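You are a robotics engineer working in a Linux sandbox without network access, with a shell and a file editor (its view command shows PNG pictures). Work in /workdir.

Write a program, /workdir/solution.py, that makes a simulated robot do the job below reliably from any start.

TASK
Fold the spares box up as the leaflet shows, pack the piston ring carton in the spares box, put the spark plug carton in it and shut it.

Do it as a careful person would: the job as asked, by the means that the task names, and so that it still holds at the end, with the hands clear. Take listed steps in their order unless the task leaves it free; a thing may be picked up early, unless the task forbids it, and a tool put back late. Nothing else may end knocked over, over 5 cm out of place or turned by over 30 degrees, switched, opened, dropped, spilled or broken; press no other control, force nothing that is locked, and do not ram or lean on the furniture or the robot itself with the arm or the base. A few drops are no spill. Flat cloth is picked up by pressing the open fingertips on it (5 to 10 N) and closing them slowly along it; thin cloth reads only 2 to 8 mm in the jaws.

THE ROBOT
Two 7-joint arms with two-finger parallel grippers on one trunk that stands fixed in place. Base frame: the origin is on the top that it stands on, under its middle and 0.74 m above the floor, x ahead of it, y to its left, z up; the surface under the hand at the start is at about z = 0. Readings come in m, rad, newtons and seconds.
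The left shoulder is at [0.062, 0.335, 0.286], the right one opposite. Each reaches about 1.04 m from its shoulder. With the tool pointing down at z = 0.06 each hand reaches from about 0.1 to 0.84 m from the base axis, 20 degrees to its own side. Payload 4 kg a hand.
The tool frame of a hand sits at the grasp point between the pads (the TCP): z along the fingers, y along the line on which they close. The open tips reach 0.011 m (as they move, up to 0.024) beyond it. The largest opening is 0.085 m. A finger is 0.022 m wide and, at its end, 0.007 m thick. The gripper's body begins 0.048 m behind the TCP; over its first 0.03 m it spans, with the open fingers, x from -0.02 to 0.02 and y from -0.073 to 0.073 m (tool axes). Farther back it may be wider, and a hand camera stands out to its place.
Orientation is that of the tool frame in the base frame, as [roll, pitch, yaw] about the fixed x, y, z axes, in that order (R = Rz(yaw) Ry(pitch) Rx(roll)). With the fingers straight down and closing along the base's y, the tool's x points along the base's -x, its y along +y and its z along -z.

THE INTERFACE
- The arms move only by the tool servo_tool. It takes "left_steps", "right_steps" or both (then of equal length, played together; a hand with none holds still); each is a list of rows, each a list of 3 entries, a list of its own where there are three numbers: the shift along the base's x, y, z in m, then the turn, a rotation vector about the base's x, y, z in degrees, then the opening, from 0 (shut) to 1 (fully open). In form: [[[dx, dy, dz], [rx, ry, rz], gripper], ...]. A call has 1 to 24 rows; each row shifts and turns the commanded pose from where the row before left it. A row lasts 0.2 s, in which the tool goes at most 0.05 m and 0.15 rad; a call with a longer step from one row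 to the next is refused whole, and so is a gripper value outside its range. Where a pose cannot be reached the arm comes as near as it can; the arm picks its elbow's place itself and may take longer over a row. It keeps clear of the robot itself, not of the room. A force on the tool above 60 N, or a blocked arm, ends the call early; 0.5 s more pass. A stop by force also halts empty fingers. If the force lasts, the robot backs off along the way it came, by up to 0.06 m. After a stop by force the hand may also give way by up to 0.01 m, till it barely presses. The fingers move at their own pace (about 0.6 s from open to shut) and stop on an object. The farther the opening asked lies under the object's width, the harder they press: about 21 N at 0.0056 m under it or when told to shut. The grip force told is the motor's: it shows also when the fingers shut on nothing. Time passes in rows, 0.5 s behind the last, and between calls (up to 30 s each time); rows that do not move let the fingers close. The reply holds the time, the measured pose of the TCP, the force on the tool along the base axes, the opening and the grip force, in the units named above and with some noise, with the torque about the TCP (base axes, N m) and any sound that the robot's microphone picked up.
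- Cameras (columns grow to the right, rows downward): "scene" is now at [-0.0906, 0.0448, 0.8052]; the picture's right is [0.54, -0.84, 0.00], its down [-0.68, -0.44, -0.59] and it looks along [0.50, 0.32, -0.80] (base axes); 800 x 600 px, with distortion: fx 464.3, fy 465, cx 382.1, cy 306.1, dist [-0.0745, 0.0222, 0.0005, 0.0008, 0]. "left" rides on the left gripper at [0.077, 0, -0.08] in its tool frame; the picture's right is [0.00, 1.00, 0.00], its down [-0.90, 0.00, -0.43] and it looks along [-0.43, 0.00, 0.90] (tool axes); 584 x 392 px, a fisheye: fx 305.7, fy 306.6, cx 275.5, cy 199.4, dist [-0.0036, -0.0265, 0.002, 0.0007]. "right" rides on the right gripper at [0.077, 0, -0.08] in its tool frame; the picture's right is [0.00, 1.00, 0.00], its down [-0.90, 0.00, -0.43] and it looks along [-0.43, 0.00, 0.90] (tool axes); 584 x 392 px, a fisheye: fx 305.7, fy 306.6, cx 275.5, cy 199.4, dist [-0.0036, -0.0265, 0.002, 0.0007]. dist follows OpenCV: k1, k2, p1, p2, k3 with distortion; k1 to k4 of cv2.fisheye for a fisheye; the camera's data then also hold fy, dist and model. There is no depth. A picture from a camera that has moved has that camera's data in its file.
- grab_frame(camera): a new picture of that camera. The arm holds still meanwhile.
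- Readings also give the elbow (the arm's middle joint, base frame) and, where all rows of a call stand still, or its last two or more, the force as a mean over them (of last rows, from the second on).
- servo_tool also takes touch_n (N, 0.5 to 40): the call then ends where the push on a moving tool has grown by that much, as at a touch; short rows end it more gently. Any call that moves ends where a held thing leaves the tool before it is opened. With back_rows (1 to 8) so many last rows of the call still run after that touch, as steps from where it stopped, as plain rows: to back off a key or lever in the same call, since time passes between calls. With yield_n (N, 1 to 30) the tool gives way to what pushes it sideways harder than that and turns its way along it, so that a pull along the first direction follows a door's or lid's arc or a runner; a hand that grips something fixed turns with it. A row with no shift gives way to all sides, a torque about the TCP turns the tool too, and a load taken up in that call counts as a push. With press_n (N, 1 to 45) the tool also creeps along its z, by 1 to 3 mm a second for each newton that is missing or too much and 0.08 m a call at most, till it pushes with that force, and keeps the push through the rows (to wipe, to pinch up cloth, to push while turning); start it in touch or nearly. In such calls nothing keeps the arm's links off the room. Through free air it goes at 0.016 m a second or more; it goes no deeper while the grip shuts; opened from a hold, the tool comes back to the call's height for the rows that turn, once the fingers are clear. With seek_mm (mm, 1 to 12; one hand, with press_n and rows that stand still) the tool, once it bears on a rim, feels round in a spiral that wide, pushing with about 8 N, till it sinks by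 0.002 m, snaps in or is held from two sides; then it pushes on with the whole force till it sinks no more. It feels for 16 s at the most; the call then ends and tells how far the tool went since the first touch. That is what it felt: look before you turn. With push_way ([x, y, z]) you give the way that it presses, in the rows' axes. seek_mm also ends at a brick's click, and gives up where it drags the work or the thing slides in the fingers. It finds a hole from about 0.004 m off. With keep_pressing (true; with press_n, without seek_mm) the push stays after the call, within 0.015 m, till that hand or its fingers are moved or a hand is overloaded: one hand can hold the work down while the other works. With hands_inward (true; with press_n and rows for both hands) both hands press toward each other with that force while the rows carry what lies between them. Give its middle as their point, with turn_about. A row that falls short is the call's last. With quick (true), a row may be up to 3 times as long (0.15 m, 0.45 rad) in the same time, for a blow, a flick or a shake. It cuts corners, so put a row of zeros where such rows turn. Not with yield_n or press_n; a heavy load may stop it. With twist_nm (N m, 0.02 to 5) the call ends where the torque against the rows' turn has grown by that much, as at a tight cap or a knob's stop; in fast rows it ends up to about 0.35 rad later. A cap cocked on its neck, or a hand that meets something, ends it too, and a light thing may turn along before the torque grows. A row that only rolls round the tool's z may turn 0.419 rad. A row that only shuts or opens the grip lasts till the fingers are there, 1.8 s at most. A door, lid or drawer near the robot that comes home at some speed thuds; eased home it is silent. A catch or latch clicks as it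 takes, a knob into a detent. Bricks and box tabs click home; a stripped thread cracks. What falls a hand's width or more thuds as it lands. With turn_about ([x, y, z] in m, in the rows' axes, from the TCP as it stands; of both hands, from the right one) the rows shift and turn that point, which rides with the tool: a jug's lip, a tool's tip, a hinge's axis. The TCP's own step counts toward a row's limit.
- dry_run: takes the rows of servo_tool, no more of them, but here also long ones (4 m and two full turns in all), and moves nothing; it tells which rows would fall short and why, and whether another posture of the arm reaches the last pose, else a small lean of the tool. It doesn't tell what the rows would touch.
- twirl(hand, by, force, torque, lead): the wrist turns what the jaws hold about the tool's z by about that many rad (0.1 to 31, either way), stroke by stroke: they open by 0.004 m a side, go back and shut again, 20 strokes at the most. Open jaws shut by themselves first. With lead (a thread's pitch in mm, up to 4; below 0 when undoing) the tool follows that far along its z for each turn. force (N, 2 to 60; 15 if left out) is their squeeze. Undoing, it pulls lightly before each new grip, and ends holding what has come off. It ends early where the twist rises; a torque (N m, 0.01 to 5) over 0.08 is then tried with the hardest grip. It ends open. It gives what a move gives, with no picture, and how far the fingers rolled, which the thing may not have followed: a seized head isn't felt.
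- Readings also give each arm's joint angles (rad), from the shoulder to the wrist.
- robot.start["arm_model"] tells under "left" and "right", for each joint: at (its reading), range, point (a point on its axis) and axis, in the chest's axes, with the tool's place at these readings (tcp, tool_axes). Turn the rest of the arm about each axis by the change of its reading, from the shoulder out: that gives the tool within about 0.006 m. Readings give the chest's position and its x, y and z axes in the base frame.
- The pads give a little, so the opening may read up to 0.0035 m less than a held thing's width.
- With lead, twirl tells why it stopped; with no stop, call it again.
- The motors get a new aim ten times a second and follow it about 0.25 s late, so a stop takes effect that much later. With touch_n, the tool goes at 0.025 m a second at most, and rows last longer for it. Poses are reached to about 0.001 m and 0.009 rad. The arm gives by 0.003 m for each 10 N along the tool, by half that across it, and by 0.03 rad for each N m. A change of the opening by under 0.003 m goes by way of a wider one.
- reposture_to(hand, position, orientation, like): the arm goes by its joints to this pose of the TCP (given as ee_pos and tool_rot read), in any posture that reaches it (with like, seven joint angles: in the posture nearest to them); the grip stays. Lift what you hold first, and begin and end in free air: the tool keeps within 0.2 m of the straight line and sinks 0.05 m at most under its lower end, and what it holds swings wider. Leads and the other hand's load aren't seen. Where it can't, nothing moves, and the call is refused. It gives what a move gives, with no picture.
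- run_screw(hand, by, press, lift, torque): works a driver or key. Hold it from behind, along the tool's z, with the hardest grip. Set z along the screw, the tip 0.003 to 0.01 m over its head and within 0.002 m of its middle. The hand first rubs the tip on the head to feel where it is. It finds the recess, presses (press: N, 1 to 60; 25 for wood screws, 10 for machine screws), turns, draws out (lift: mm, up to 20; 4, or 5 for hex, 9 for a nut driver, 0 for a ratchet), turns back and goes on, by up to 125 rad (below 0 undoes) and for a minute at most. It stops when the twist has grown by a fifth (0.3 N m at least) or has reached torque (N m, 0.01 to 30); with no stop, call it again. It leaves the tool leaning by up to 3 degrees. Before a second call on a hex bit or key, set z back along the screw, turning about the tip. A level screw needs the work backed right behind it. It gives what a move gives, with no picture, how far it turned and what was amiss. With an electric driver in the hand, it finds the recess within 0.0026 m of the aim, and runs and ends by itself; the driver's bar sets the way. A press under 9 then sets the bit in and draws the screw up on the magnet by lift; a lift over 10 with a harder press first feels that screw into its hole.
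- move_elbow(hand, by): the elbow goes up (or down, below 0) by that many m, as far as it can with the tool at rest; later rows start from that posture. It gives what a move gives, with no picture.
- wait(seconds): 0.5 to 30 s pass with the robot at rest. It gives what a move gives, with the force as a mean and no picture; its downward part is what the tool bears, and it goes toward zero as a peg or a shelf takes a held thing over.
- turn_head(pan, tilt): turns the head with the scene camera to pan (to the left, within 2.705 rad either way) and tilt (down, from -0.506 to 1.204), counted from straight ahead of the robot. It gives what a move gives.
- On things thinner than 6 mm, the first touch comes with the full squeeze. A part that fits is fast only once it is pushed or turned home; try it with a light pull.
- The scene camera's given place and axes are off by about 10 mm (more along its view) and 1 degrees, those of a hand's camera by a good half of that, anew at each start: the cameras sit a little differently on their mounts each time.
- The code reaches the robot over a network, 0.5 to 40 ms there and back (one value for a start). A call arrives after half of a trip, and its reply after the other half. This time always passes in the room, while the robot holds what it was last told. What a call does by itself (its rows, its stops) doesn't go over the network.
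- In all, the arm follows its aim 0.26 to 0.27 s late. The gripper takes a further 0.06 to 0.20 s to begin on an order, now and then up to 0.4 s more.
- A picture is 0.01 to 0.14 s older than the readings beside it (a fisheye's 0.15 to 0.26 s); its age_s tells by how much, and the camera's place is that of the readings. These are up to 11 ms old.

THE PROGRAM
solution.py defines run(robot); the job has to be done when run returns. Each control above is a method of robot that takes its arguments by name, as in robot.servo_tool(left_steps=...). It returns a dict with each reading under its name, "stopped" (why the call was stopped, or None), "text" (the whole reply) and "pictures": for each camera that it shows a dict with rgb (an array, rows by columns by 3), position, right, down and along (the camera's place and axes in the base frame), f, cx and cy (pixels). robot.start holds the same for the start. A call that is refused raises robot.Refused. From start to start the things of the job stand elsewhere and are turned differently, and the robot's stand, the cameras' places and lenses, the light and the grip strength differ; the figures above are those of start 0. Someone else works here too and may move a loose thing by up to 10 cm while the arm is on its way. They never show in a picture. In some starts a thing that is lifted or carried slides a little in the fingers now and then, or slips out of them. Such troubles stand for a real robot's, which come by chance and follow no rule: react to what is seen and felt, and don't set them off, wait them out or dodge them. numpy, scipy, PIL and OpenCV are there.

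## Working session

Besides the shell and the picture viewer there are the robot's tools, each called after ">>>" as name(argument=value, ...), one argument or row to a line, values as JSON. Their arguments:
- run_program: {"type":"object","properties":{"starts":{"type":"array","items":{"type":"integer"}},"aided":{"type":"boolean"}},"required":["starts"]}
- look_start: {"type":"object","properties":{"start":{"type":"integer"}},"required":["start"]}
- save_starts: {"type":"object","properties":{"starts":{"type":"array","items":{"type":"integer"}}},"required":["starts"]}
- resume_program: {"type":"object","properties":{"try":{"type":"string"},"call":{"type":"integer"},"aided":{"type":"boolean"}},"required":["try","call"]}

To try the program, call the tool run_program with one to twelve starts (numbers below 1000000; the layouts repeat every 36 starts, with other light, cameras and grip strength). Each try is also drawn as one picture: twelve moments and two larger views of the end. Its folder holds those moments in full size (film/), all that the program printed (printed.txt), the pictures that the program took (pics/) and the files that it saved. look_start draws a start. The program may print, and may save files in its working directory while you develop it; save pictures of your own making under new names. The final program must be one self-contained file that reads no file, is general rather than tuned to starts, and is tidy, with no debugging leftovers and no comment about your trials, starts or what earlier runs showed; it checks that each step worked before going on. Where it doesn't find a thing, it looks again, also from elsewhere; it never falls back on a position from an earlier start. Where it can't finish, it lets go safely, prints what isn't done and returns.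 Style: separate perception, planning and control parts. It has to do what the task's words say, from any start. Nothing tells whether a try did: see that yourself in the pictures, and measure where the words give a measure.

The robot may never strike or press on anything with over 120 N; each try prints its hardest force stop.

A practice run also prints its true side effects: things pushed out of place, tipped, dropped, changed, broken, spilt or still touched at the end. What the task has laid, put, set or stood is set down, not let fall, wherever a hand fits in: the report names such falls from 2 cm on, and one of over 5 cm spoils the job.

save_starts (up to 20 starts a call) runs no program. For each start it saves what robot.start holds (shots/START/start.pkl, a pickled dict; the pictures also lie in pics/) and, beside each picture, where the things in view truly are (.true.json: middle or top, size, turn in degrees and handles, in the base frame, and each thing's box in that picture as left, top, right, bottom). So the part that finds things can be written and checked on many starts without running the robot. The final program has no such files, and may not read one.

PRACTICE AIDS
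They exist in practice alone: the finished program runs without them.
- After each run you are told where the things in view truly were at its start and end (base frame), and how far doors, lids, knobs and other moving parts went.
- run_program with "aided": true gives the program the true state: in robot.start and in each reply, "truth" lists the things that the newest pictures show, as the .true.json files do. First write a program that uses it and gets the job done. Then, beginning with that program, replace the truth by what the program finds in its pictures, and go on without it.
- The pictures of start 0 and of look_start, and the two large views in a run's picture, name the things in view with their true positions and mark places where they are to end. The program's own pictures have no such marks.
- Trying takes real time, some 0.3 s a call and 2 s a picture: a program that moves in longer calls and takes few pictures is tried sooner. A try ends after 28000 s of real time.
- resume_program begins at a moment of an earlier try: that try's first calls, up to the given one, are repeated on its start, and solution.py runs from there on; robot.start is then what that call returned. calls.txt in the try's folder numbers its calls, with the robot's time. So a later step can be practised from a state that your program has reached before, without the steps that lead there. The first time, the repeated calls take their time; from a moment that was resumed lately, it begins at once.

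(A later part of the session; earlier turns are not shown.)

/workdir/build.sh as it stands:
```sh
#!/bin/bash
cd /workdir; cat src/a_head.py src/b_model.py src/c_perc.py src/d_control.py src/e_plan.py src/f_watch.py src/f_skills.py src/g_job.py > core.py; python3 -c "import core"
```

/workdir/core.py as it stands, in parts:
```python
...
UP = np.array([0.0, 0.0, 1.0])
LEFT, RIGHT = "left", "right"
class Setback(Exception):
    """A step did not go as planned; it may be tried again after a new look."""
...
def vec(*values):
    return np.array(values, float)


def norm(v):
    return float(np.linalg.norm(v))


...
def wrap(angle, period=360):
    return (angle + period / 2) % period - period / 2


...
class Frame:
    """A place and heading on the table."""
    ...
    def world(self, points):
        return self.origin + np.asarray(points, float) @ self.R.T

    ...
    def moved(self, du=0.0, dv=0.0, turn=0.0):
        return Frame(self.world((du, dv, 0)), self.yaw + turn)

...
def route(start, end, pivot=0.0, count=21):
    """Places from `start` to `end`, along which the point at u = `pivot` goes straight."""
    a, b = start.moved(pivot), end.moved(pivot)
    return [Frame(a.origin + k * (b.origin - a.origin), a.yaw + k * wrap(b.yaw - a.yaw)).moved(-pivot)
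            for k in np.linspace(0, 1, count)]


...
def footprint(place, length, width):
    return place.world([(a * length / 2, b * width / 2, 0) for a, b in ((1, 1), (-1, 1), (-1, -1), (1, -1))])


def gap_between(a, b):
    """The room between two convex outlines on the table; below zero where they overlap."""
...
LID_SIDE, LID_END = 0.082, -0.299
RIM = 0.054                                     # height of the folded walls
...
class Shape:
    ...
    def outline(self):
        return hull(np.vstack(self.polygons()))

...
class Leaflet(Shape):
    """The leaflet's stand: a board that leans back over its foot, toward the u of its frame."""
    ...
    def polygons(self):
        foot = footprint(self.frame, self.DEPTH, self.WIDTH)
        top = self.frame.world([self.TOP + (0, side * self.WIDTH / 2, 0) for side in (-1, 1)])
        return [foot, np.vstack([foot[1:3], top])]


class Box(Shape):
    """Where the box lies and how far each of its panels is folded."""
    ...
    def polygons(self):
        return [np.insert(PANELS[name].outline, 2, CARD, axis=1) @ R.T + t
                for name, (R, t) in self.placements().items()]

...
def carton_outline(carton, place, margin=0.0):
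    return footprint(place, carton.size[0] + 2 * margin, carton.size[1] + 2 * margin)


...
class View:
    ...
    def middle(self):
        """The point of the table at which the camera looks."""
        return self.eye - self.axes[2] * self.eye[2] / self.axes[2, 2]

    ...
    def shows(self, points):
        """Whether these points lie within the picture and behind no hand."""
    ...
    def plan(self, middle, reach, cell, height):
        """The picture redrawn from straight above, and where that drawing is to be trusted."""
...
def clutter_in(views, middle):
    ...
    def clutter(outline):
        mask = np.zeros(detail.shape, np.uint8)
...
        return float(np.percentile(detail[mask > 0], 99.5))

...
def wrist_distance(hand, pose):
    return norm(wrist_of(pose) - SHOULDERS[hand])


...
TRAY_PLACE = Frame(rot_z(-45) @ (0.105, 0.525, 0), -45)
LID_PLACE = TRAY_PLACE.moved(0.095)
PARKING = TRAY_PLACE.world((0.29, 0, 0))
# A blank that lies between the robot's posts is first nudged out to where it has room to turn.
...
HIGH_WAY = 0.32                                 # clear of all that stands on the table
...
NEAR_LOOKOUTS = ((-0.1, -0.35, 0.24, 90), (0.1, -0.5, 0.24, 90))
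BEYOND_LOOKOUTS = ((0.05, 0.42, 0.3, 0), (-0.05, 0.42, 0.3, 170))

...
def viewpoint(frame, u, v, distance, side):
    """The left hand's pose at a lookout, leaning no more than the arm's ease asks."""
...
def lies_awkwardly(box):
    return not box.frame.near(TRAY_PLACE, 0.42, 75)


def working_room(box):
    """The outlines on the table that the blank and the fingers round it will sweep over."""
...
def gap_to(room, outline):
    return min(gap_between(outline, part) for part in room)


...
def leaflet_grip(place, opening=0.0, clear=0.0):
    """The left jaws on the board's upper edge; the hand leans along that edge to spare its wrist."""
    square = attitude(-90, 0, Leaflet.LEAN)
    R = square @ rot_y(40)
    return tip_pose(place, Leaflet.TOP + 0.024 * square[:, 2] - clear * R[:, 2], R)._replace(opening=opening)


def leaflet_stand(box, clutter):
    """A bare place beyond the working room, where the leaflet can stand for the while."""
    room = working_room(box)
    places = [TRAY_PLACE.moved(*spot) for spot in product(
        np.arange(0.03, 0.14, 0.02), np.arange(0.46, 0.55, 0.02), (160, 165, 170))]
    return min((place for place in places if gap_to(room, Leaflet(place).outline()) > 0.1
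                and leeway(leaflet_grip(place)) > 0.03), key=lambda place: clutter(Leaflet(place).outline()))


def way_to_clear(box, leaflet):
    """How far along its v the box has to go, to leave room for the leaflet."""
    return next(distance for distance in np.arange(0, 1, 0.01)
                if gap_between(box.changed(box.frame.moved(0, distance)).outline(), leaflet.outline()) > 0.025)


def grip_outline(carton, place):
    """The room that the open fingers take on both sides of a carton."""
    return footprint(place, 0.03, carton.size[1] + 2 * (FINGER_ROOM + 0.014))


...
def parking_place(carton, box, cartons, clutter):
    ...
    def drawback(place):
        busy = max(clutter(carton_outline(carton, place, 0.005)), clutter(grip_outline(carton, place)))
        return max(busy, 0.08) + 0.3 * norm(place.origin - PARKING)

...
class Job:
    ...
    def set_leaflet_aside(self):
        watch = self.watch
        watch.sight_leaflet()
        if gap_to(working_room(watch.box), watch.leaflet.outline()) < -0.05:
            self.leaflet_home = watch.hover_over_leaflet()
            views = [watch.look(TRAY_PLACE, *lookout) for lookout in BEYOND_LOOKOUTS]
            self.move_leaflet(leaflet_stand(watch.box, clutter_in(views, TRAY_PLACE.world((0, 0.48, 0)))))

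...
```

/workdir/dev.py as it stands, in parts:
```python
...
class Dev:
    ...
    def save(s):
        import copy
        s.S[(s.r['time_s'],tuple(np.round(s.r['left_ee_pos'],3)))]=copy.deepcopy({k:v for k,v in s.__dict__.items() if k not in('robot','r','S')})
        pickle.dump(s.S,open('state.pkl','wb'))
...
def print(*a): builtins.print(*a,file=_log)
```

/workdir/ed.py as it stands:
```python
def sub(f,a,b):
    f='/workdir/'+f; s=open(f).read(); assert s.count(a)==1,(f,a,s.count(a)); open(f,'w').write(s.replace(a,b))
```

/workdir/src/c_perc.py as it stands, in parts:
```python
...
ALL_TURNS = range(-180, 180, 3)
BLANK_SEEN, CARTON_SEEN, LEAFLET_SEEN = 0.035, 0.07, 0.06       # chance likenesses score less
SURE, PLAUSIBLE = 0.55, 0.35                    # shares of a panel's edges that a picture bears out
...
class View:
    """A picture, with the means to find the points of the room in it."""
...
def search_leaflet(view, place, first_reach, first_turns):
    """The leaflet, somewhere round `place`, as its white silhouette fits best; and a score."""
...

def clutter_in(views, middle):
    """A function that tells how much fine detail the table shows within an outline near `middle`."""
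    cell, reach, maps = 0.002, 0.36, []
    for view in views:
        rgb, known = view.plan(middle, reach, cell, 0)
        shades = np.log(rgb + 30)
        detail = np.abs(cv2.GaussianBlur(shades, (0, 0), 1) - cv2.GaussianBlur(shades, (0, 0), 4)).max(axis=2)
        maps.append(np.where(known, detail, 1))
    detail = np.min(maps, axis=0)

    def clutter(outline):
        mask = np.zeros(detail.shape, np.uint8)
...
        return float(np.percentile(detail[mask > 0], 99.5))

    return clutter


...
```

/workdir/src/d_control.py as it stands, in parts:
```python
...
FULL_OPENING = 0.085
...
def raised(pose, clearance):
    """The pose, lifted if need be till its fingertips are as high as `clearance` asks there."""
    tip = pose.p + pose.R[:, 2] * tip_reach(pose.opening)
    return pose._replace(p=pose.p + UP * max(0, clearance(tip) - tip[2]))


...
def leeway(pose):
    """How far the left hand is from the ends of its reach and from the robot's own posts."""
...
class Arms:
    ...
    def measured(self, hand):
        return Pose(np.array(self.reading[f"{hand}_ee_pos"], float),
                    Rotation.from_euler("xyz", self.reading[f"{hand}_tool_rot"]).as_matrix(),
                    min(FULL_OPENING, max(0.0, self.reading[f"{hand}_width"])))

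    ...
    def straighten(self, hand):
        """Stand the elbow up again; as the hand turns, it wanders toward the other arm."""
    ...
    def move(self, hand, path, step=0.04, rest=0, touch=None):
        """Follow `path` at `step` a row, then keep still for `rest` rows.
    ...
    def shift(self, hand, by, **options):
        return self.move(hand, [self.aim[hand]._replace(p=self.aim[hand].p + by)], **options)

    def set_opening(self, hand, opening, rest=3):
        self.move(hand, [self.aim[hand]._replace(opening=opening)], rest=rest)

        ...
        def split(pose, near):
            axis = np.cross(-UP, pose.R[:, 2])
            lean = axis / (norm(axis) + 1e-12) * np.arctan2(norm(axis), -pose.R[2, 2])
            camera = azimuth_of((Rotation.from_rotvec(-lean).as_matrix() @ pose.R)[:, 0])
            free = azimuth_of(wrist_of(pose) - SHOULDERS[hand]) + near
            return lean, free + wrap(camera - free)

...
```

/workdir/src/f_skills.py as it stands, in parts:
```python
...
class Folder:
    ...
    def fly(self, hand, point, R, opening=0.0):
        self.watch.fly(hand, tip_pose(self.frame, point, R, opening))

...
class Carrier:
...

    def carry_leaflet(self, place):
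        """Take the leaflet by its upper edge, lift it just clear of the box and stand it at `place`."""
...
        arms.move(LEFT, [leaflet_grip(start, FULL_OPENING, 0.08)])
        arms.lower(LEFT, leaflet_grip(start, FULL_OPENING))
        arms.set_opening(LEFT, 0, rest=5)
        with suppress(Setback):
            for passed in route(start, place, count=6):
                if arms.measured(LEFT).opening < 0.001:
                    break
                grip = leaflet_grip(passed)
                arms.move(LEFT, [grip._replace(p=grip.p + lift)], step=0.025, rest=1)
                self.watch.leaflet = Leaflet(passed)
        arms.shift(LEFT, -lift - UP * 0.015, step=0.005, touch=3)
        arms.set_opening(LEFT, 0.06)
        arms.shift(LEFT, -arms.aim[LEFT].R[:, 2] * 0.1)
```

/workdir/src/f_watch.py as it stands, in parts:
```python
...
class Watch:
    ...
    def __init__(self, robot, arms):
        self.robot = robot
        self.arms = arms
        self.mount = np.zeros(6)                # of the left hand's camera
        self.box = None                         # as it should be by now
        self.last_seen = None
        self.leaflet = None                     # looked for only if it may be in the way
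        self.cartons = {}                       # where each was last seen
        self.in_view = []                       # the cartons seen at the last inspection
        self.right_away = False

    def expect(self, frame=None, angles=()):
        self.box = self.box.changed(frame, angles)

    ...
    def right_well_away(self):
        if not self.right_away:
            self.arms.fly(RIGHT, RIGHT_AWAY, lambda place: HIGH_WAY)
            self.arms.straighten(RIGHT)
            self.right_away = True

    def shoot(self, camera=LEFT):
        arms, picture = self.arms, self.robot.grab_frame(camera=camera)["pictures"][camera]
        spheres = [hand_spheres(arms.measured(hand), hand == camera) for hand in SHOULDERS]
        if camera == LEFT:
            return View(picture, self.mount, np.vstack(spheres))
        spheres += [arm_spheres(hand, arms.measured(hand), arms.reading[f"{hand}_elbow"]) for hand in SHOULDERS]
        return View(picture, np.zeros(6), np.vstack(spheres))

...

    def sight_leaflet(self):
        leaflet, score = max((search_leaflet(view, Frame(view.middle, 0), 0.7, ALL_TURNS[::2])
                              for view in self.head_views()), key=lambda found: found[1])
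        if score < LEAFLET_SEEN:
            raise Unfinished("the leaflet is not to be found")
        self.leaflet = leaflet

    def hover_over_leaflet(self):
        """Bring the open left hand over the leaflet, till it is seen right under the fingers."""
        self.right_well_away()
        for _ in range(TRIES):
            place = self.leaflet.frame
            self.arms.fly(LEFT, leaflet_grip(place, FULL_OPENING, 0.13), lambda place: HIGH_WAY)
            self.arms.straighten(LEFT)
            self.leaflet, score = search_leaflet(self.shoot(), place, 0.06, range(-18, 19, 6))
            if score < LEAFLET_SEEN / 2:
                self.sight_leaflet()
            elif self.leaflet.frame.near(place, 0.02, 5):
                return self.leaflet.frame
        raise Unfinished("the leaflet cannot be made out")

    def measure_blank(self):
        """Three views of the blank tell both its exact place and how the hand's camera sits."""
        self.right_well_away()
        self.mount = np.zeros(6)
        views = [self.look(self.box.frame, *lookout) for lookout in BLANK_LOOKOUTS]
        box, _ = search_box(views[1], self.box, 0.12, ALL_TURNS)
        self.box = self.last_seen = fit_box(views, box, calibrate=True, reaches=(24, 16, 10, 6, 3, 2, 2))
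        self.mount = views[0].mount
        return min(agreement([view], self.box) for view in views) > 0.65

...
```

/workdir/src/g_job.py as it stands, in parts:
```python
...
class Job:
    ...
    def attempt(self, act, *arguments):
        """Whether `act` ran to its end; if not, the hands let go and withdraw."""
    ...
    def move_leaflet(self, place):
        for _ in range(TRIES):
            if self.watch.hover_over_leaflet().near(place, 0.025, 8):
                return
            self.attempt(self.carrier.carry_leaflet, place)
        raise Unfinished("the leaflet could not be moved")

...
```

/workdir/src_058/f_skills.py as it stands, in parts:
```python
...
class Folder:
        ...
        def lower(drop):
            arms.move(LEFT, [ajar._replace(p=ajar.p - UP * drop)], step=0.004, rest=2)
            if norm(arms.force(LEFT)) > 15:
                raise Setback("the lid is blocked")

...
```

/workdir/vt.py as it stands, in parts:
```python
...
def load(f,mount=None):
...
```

View /workdir/v/m.png

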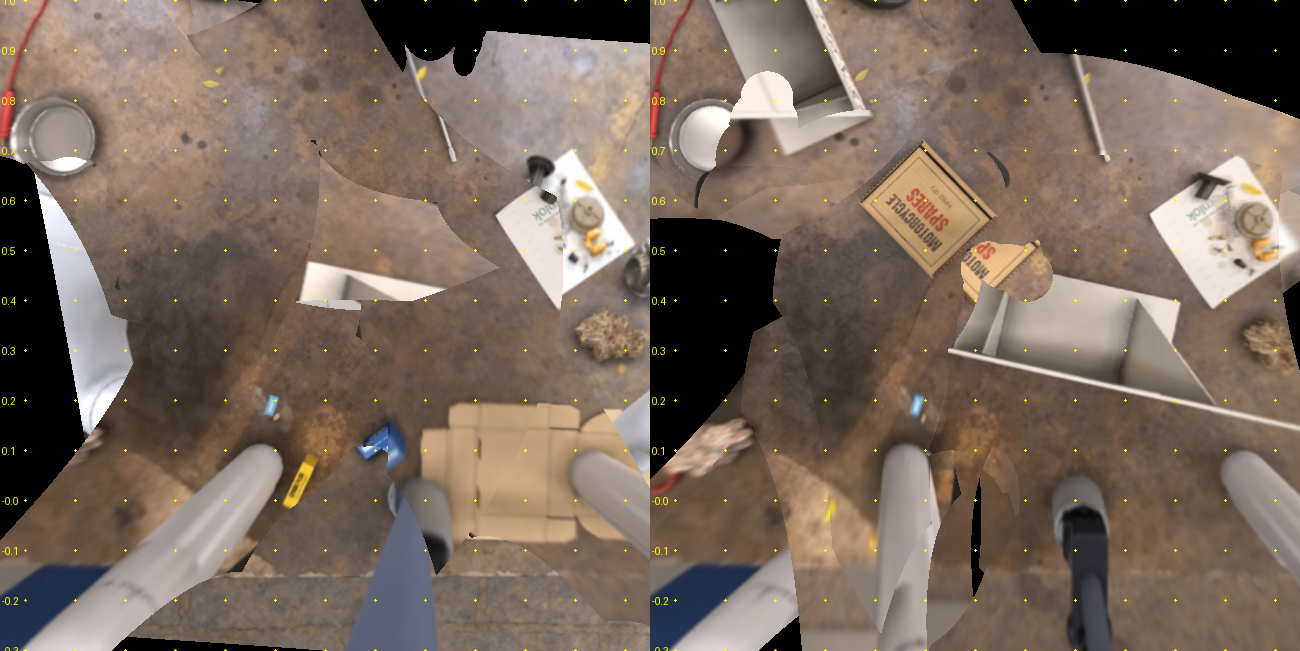

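```bash
cd /workdir && python3 - <<'E'
from ed import sub
sub('src/f_watch.py','''    def sight_leaflet(self):
''','''    def sight_leaflet(self):
        self.arms.fly(LEFT, self.left_at_rest, lambda place: HIGH_WAY)
''')
sub('src/f_watch.py','''        self.right_away = False

    def expect''','''        self.right_away = False
        self.left_at_rest = raised(arms.aim[LEFT], lambda place: HIGH_WAY)

    def expect''')
s=open('src/f_watch.py').read()
a=s.index('    def hover_over_leaflet'); b=s.index('    def measure_blank')
s=s[:a]+'''    def hover_over_leaflet(self):
        """Bring the open left hand over the leaflet, and correct its place if it stands out from there."""
        self.right_well_away()
        self.arms.fly(LEFT, leaflet_grip(self.leaflet.frame, FULL_OPENING, 0.13), lambda place: HIGH_WAY)
        self.arms.straighten(LEFT)
        leaflet, score = search_leaflet(self.shoot(), self.leaflet.frame, 0.06, range(-18, 19, 6))
        if score > LEAFLET_SEEN:
            self.leaflet = leaflet
        return self.leaflet.frame

'''+s[b:]
open('src/f_watch.py','w').write(s)
sub('src/c_perc.py','0.035, 0.07, 0.06 ','0.035, 0.07, 0.08 ')
sub('src/g_job.py','''            self.attempt(self.carrier.carry_leaflet, place)
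''','''            if not self.attempt(self.carrier.carry_leaflet, place):
                self.watch.sight_leaflet()
''')
s=open('src/f_skills.py').read()
a=s.index('    def carry_leaflet')
s=s[:a]+'''    def carry_leaflet(self, place):
        """Take the leaflet by its upper edge, lift it just over the box's height and stand it at `place`."""
        def check_hold():
            if arms.measured(LEFT).opening < 0.001:
                raise Setback("the leaflet is not in the fingers")

        arms, start, lift = self.arms, self.watch.leaflet.frame, UP * (RIM + 0.015)
        arms.move(LEFT, [leaflet_grip(start, FULL_OPENING, 0.08)])
        arms.lower(LEFT, leaflet_grip(start, FULL_OPENING))
        arms.set_opening(LEFT, 0, rest=5)
        try:
            for passed in route(start, place, count=6):
                check_hold()
                grip = leaflet_grip(passed)
                arms.move(LEFT, [grip._replace(p=grip.p + lift)], step=0.025, rest=1)
        finally:
            arms.shift(LEFT, -lift - UP * 0.015, step=0.005, touch=3)
        check_hold()
        arms.set_opening(LEFT, 0.06)
        arms.shift(LEFT, -arms.aim[LEFT].R[:, 2] * 0.1)
        self.watch.leaflet = Leaflet(place)


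'''
open('src/f_skills.py','w').write(s)
sub('src/c_perc.py','''def clutter_in(views, middle):
    """A function that tells how much fine detail the table shows within an outline near `middle`."""
''','''def clutter_in(views, middle, margin=0.0):
    """A function that tells how much fine detail the table shows within `margin` of an outline near `middle`."""
''')
sub('src/c_perc.py','''        maps.append(np.where(known, detail, 1))''','''        maps.append(np.where(known, cv2.dilate(detail * known, np.ones((2 * round(margin / cell) + 1,) * 2)), 1))''')
E
./build.sh; cat > t24.py <<'E'
from vt import *
import m5
for r in ('4','40','76','112'):
    fs=[f for f in sorted(glob.glob(f'runs/066_start{r}/v*_left.pkl')) if pickle.load(open(f,'rb'))['stack'][-1]=='set_leaflet_aside']
    vs=[View(d['pic'],np.zeros(6),d['spheres']) for d in (pickle.load(open(f,'rb')) for f in fs)]
    cl=clutter_in(vs,TRAY_PLACE.world((0,.48,0)),0.02); b=Box(Frame((.061,-.174),89)); room=working_room(b)
    P=[TRAY_PLACE.moved(*s) for s in product(np.arange(0.03,0.14,0.01),np.arange(0.46,0.56,0.01),(155,160,165,170))]
    P=[p for p in P if gap_to(room,Leaflet(p).outline())>.1 and leeway(leaflet_grip(p))>.03]
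    P.sort(key=lambda p:cl(Leaflet(p).outline()))
    print(r,len(P))
    for p in P[:5]:
        o=Leaflet(p).outline()
        print('  ',np.round(p.origin[:2],3).tolist(),p.yaw,'%.3f'%cl(o),'leaf %.3f'%gap_between(o,footprint(Frame((.832,.432),-94),.038,.013)),'dish %.3f'%(gap_between(o,footprint(Frame((.72,.75),p.yaw),.17,.17))),'saw %.3f'%gap_between(o,np.array([(.98,.38),(1.05,.52),(1.2,.55),(1.2,.3)])))
E
python3 t24.py
```

```text
4 228
   [0.919, 0.601] 115.0 0.199 leaf 0.000 dish 0.038 saw 0.032
   [0.898, 0.636] 125.0 0.209 leaf 0.014 dish 0.014 saw 0.086
   [0.905, 0.629] 120.0 0.209 leaf 0.018 dish 0.016 saw 0.071
   [0.905, 0.629] 125.0 0.209 leaf 0.004 dish 0.024 saw 0.076
   [0.912, 0.622] 120.0 0.209 leaf 0.009 dish 0.025 saw 0.061
40 228
   [0.849, 0.601] 110.0 0.236 leaf 0.037 dish 0.002 saw 0.049
   [0.863, 0.601] 110.0 0.236 leaf 0.032 dish 0.007 saw 0.044
   [0.87, 0.594] 110.0 0.236 leaf 0.023 dish 0.016 saw 0.035
   [0.87, 0.608] 110.0 0.239 leaf 0.036 dish 0.003 saw 0.048
   [0.877, 0.601] 110.0 0.239 leaf 0.027 dish 0.012 saw 0.039
76 228
   [0.891, 0.587] 110.0 0.241 leaf 0.009 dish 0.030 saw 0.021
   [0.898, 0.594] 110.0 0.241 leaf 0.013 dish 0.026 saw 0.025
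   [0.905, 0.587] 110.0 0.241 leaf 0.004 dish 0.035 saw 0.016
   [0.884, 0.594] 110.0 0.246 leaf 0.018 dish 0.021 saw 0.030
   [0.87, 0.594] 110.0 0.271 leaf 0.023 dish 0.016 saw 0.035
112 228
   [0.898, 0.636] 115.0 0.228 leaf 0.041 dish -0.003 saw 0.073
   [0.898, 0.622] 120.0 0.228 leaf 0.016 dish 0.018 saw 0.068
   [0.905, 0.629] 120.0 0.228 leaf 0.018 dish 0.016 saw 0.071
   [0.905, 0.615] 115.0 0.228 leaf 0.019 dish 0.019 saw 0.051
   [0.905, 0.615] 120.0 0.228 leaf 0.006 dish 0.028 saw 0.058
```

```bash
cd /workdir && cat > t24.py <<'E'
from vt import *
def clut(views, middle, margin, stat):
    cell, reach, maps = 0.002, 0.36, []
    for view in views:
        rgb, known = view.plan(middle, reach, cell, 0)
        shades = np.log(rgb + 30)
        detail = np.abs(cv2.GaussianBlur(shades, (0, 0), 1) - cv2.GaussianBlur(shades, (0, 0), 4)).max(axis=2)
        maps.append(np.where(known, cv2.dilate(detail * known, np.ones((2 * round(margin / cell) + 1,) * 2)), 1))
    detail = np.min(maps, axis=0); ims.append(np.uint8(np.clip(detail*600,0,255)).T[::-1,::-1])
    def clutter(outline):
        mask = np.zeros(detail.shape, np.uint8)
        cv2.fillConvexPoly(mask, np.round((outline[:, :2] - middle[:2] + reach) / cell).astype(np.int32), 1)
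        return stat(detail[mask > 0])
    return clutter
b=Box(Frame((.061,-.174),89)); room=working_room(b)
P=[TRAY_PLACE.moved(*s) for s in product(np.arange(0.03,0.14,0.01),np.arange(0.46,0.56,0.01),(155,160,165,170))]
P=[p for p in P if gap_to(room,Leaflet(p).outline())>.1 and leeway(leaflet_grip(p))>.03]
for margin,grow,name,stat in ((.012,.025,'p4',lambda d:np.mean(np.minimum(d,.4)**4)),(.012,.02,'p2',lambda d:np.mean(np.minimum(d,.4)**2)),(.03,0,'p99.5',lambda d:np.percentile(d,99.5)),(.03,0,'p4',lambda d:np.mean(np.minimum(d,.4)**4))):
  print(margin,grow,name); ims=[]
  for r in ('066_start4','066_start40','066_start76','066_start112','064_start4'):
    fs=[f for f in sorted(glob.glob(f'runs/{r}/v*_left.pkl')) if pickle.load(open(f,'rb'))['stack'][-1]=='set_leaflet_aside']
    vs=[View(d['pic'],np.zeros(6),d['spheres']) for d in (pickle.load(open(f,'rb')) for f in fs)]
    cl=clut(vs,TRAY_PLACE.world((0,.48,0)),margin,stat)
    p=min(P,key=lambda p:cl(footprint(p,.193+2*grow,.42+2*grow))); o=Leaflet(p).outline()
    print('  ',np.round(p.origin[:2],3).tolist(),p.yaw,'leaf %.3f'%gap_between(o,footprint(Frame((.832,.432),-94),.038,.013)),'dish %.3f'%(gap_between(o,footprint(Frame((.72,.75),p.yaw),.17,.17))),'saw %.3f'%gap_between(o,np.array([(.98,.38),(1.05,.52),(1.2,.55),(1.2,.3)])))
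  if grow==.02: Image.fromarray(np.hstack(ims[:3])).save('v/a.png')
E
python3 t24.py
```

```text
0.012 0.025 p4
   [0.905, 0.629] 120.0 leaf 0.018 dish 0.016 saw 0.071
   [0.841, 0.608] 110.0 leaf 0.046 dish -0.007 saw 0.058
   [0.849, 0.601] 110.0 leaf 0.037 dish 0.002 saw 0.049
   [0.891, 0.615] 120.0 leaf 0.013 dish 0.021 saw 0.065
   [0.905, 0.629] 120.0 leaf 0.018 dish 0.016 saw 0.071
0.012 0.02 p2
   [0.912, 0.622] 120.0 leaf 0.009 dish 0.025 saw 0.061
   [0.905, 0.629] 120.0 leaf 0.018 dish 0.016 saw 0.071
   [0.87, 0.594] 110.0 leaf 0.023 dish 0.016 saw 0.035
   [0.912, 0.622] 120.0 leaf 0.009 dish 0.025 saw 0.061
   [0.912, 0.622] 120.0 leaf 0.009 dish 0.025 saw 0.061
0.03 0 p99.5
   [0.898, 0.636] 125.0 leaf 0.014 dish 0.014 saw 0.086
   [0.82, 0.629] 110.0 leaf 0.073 dish -0.034 saw 0.085
   [0.82, 0.629] 110.0 leaf 0.073 dish -0.034 saw 0.085
   [0.849, 0.658] 110.0 leaf 0.090 dish -0.051 saw 0.102
   [0.912, 0.622] 120.0 leaf 0.009 dish 0.025 saw 0.061
0.03 0 p4
   [0.905, 0.615] 115.0 leaf 0.019 dish 0.019 saw 0.051
   [0.841, 0.608] 110.0 leaf 0.046 dish -0.007 saw 0.058
   [0.898, 0.594] 110.0 leaf 0.013 dish 0.026 saw 0.025
   [0.891, 0.601] 110.0 leaf 0.022 dish 0.017 saw 0.034
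   [0.905, 0.615] 115.0 leaf 0.019 dish 0.019 saw 0.051
```

View /workdir/v/a.png

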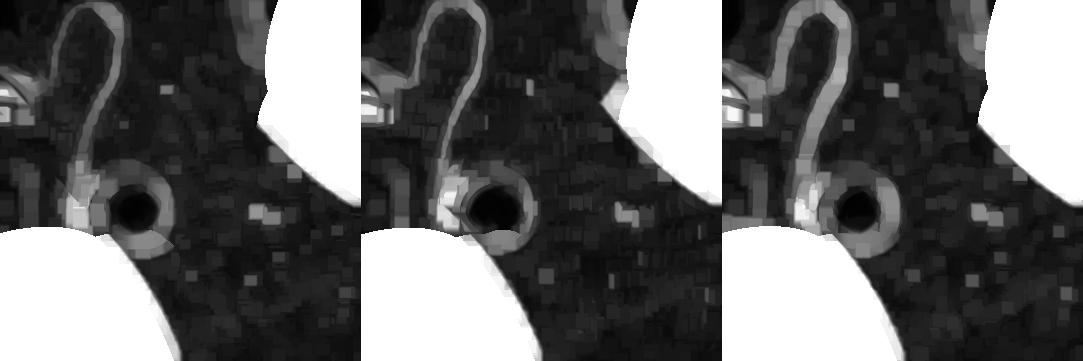

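```bash
cd /workdir && python3 - <<'E'
from ed import sub
sub('src/c_perc.py','''    """A function that tells how much fine detail the table shows within `margin` of an outline near `middle`."""''','''    """A function that gives, for an outline near `middle`, how much fine detail each of its cells shows.

    The views may be out of register by up to `margin`.
    """''')
sub('src/c_perc.py','return float(np.percentile(detail[mask > 0], 99.5))','return detail[mask > 0]')
sub('src/e_plan.py','''        busy = max(clutter(carton_outline(carton, place, 0.005)), clutter(grip_outline(carton, place)))
''','''        busy = max(np.percentile(clutter(outline), 99.5)
                   for outline in (carton_outline(carton, place, 0.005), grip_outline(carton, place)))
''')
s=open('src/e_plan.py').read()
a=s.index('def leaflet_stand'); b=s.index('def way_to_clear')
s=s[:a]+'''def leaflet_stand(box, clutter):
    """A bare place beyond the working room, where the leaflet can stand for the while."""
    def drawback(place):
        return np.mean(np.minimum(clutter(footprint(place, Leaflet.DEPTH + 0.05, Leaflet.WIDTH + 0.05)), 0.4) ** 4)

    room = working_room(box)
    places = [TRAY_PLACE.moved(*spot) for spot in product(
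        np.arange(0.03, 0.14, 0.01), np.arange(0.46, 0.56, 0.01), (160, 165, 170))]
    return min((place for place in places if gap_to(room, Leaflet(place).outline()) > 0.1
                and leeway(leaflet_grip(place)) > 0.03), key=drawback)


'''+s[b:]
open('src/e_plan.py','w').write(s)
sub('src/e_plan.py','BEYOND_LOOKOUTS = ((0.05, 0.42, 0.3, 0), (-0.05, 0.42, 0.3, 170))','BEYOND_LOOKOUTS = ((0.22, 0.4, 0.3, 0), (0.05, 0.42, 0.3, 0), (-0.05, 0.42, 0.3, 170))')
sub('src/g_job.py','clutter_in(views, TRAY_PLACE.world((0, 0.48, 0)))','clutter_in(views, BEYOND, 0.012)')
sub('src/e_plan.py','PARKING = TRAY_PLACE.world((0.29, 0, 0))','PARKING, BEYOND = TRAY_PLACE.world([(0.29, 0, 0), (0.06, 0.5, 0)])')
E
./build.sh; python3 -c "
from core import *
for l in BEYOND_LOOKOUTS:
    p=viewpoint(TRAY_PLACE,*l); print(p.p,wrist_distance(LEFT,p),np.degrees(np.arccos(-p.R[2,2])))
"; cat > solution.py <<'E'
import sys; sys.path.insert(0,'/workdir'); import harness
def run(robot): harness.go(robot, until='finding the blank')
E
```

```text
[0.77215852 0.41212972 0.27815516] 0.6603161545852199 22.000000000000068
[0.70854241 0.53697351 0.29108872] 0.6755738036117849 14.0
[0.65036036 0.60343492 0.29344428] 0.6599483131545665 12.000000000000108
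```

```bash
cd /workdir && cat > t28.py <<'E'
from vt import *
import json
for n in range(36):
    if n==4: continue
    T={};O=[]
    for f in glob.glob(f'shots/{n}/pics/*.true.json'):
        d=json.load(open(f))
        for t in (d if isinstance(d,list) else d.get('things',d)):
            T[t['name']]=t
            if t.get('centre') and t.get('size') and not any(k in t['name'] for k in('spares','carton','leaflet')): O.append(t)
    b=T['spares box']; fr=Frame(b['centre'],wrap(b['yaw']-90+45,180)-45); l=T['box leaflet']; L=footprint(Frame(l['centre'],l['yaw']),*l['size'][:2])
    out=[]
    for pivot in (0,LID_END):
        P=[p for f in route(fr,TRAY_PLACE,pivot) for p in Box(f,).polygons()]
        gl=min(gap_between(p,L) for p in P)
        go=min([(min(gap_between(p,footprint(Frame(t['centre'],t['yaw'] or 0),*t['size'][:2])) for p in P),t['name']) for t in O if norm(vec(*t['centre'][:2],0)-TRAY_PLACE.origin)<.5] or [(9,'')])
        out.append('leaflet %.3f other %.3f %s'%(gl,*go))
    print(n,round(fr.yaw),lies_awkwardly(Box(fr)),' | '.join(out))
E
python3 t28.py | awk '{ if ($5<0.03 || $7<0.03 || $(NF-2)<0.03 || $3=="True" || NR<3) print }'; cat > solution.py <<'E'
import sys; sys.path.insert(0,'/workdir'); import harness
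def run(robot): harness.go(robot)
E
```

```text
Traceback (most recent call last):
  File "/workdir/t28.py", line 11, in <module>
    b=T['spares box']; fr=Frame(b['centre'],wrap(b['yaw']-90+45,180)-45); l=T['box leaflet']; L=footprint(Frame(l['centre'],l['yaw']),*l['size'][:2])
                                                                            ~^^^^^^^^^^^^^^^
KeyError: 'box leaflet'
```

```bash
cd /workdir && sed -i "s/^    b=T\['spares box'\]; fr/    if 'box leaflet' not in T or 'spares box' not in T: print(n,'missing',9,9,9,9,9); continue\n    b=T['spares box']; fr/" t28.py && python3 t28.py | cut -c1-110
```

```text
0 missing 9 9 9 9 9
1 -65 False leaflet 0.062 other 0.148 pebble | leaflet 0.062 other 0.148 pebble
2 missing 9 9 9 9 9
3 -46 False leaflet 0.083 other 0.008 pebble | leaflet 0.083 other 0.008 pebble
5 -51 False leaflet 0.029 other 0.148 pebble | leaflet 0.029 other 0.148 pebble
6 missing 9 9 9 9 9
7 -71 False leaflet 0.032 other 0.077 pebble | leaflet 0.032 other 0.077 pebble
8 missing 9 9 9 9 9
9 missing 9 9 9 9 9
10 -57 False leaflet 0.076 other 9.000  | leaflet 0.076 other 9.000 
11 missing 9 9 9 9 9
12 -66 False leaflet 0.056 other 0.077 pebble | leaflet 0.056 other 0.077 pebble
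13 missing 9 9 9 9 9
14 missing 9 9 9 9 9
15 missing 9 9 9 9 9
16 missing 9 9 9 9 9
17 missing 9 9 9 9 9
18 missing 9 9 9 9 9
19 missing 9 9 9 9 9
20 missing 9 9 9 9 9
21 missing 9 9 9 9 9
22 missing 9 9 9 9 9
23 missing 9 9 9 9 9
24 missing 9 9 9 9 9
25 missing 9 9 9 9 9
26 -60 False leaflet 0.038 other 0.077 pebble | leaflet 0.038 other 0.077 pebble
27 -28 False leaflet 0.001 other 0.148 pebble | leaflet 0.001 other 0.148 pebble
28 missing 9 9 9 9 9
29 -68 False leaflet 0.043 other 0.148 pebble | leaflet 0.043 other 0.148 pebble
30 -80 False leaflet 0.043 other 0.077 pebble | leaflet 0.043 other 0.077 pebble
31 missing 9 9 9 9 9
32 -66 False leaflet 0.041 other 0.110 pebble | leaflet 0.041 other 0.110 pebble
33 missing 9 9 9 9 9
34 missing 9 9 9 9 9
35 -35 False leaflet 0.076 other 0.077 pebble | leaflet 0.076 other 0.077 pebble
```

```bash
cd /workdir && python3 - <<'E'
s=open('t28.py').read()
s=s.replace("    if 'box leaflet' not in T","""    for r in glob.glob('runs/*_start*'):
        if int(r.split('start')[1].split('_')[0])%36==n:
            fs=sorted(glob.glob(r+'/v*.pkl'))
            for f in fs[3:9]:
                try: d=pickle.load(open(f,'rb'))
                except Exception: continue
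                for k,t in d.get('T',{}).items():
                    T.setdefault(k,t)
                    if t.get('centre') and t.get('size') and not any(w in k for w in('spares','carton','leaflet')): O.append(t)
    O=list({str(t['centre']):t for t in O}.values())
    if 'box leaflet' not in T""")
open('t28.py','w').write(s)
E
python3 t28.py | cut -c1-110
```

```text
0 -22 False leaflet 0.067 other 0.077 pebble | leaflet 0.067 other 0.077 pebble
1 -65 False leaflet 0.062 other 0.148 pebble | leaflet 0.062 other 0.148 pebble
2 missing 9 9 9 9 9
3 -46 False leaflet 0.083 other 0.008 pebble | leaflet 0.083 other 0.008 pebble
5 -51 False leaflet 0.029 other 0.148 pebble | leaflet 0.029 other 0.148 pebble
6 -58 False leaflet 0.057 other 0.148 pebble | leaflet 0.057 other 0.148 pebble
7 -71 False leaflet 0.032 other 0.077 pebble | leaflet 0.032 other 0.077 pebble
8 -37 False leaflet -0.003 other 0.077 pebble | leaflet -0.003 other 0.077 pebble
9 -21 False leaflet 0.041 other 0.148 pebble | leaflet 0.041 other 0.148 pebble
10 -57 False leaflet 0.076 other 0.148 pebble | leaflet 0.076 other 0.148 pebble
11 -45 False leaflet 0.026 other 0.148 pebble | leaflet 0.026 other 0.148 pebble
12 -66 False leaflet 0.056 other 0.077 pebble | leaflet 0.056 other 0.077 pebble
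13 -41 False leaflet 0.012 other 0.139 pebble | leaflet 0.012 other 0.139 pebble
14 missing 9 9 9 9 9
15 -48 False leaflet 0.009 other 0.077 pebble | leaflet 0.009 other 0.077 pebble
16 -70 False leaflet 0.023 other 0.148 pebble | leaflet 0.023 other 0.147 pebble
17 -59 False leaflet -0.002 other 0.148 pebble | leaflet -0.002 other 0.148 pebble
18 missing 9 9 9 9 9
19 -59 False leaflet 0.046 other 0.077 pebble | leaflet 0.046 other 0.077 pebble
20 -47 False leaflet 0.042 other 0.148 pebble | leaflet 0.042 other 0.148 pebble
21 -69 False leaflet -0.001 other 0.148 pebble | leaflet -0.001 other 0.147 pebble
22 -59 False leaflet 0.053 other 0.148 pebble | leaflet 0.053 other 0.148 pebble
23 -39 False leaflet 0.077 other 0.051 pebble | leaflet 0.077 other 0.051 pebble
24 -65 False leaflet 0.029 other 0.077 pebble | leaflet 0.029 other 0.077 pebble
25 -74 False leaflet 0.038 other 0.008 pebble | leaflet 0.038 other 0.008 pebble
26 -60 False leaflet 0.038 other 0.077 pebble | leaflet 0.038 other 0.077 pebble
27 -28 False leaflet 0.001 other 0.148 pebble | leaflet 0.001 other 0.148 pebble
28 missing 9 9 9 9 9
29 -68 False leaflet 0.043 other 0.148 pebble | leaflet 0.043 other 0.148 pebble
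30 -80 False leaflet 0.043 other 0.077 pebble | leaflet 0.043 other 0.077 pebble
31 -41 False leaflet 0.012 other 0.148 pebble | leaflet 0.012 other 0.148 pebble
32 -66 False leaflet 0.041 other 0.110 pebble | leaflet 0.041 other 0.110 pebble
33 -37 False leaflet 0.057 other 0.077 pebble | leaflet 0.057 other 0.077 pebble
34 -28 False leaflet 0.028 other 0.077 pebble | leaflet 0.028 other 0.077 pebble
35 -35 False leaflet 0.076 other 0.077 pebble | leaflet 0.076 other 0.077 pebble
```

```bash
cd /workdir
rm -rf src_067; cp -r src src_067
```

```text
(no output)
```

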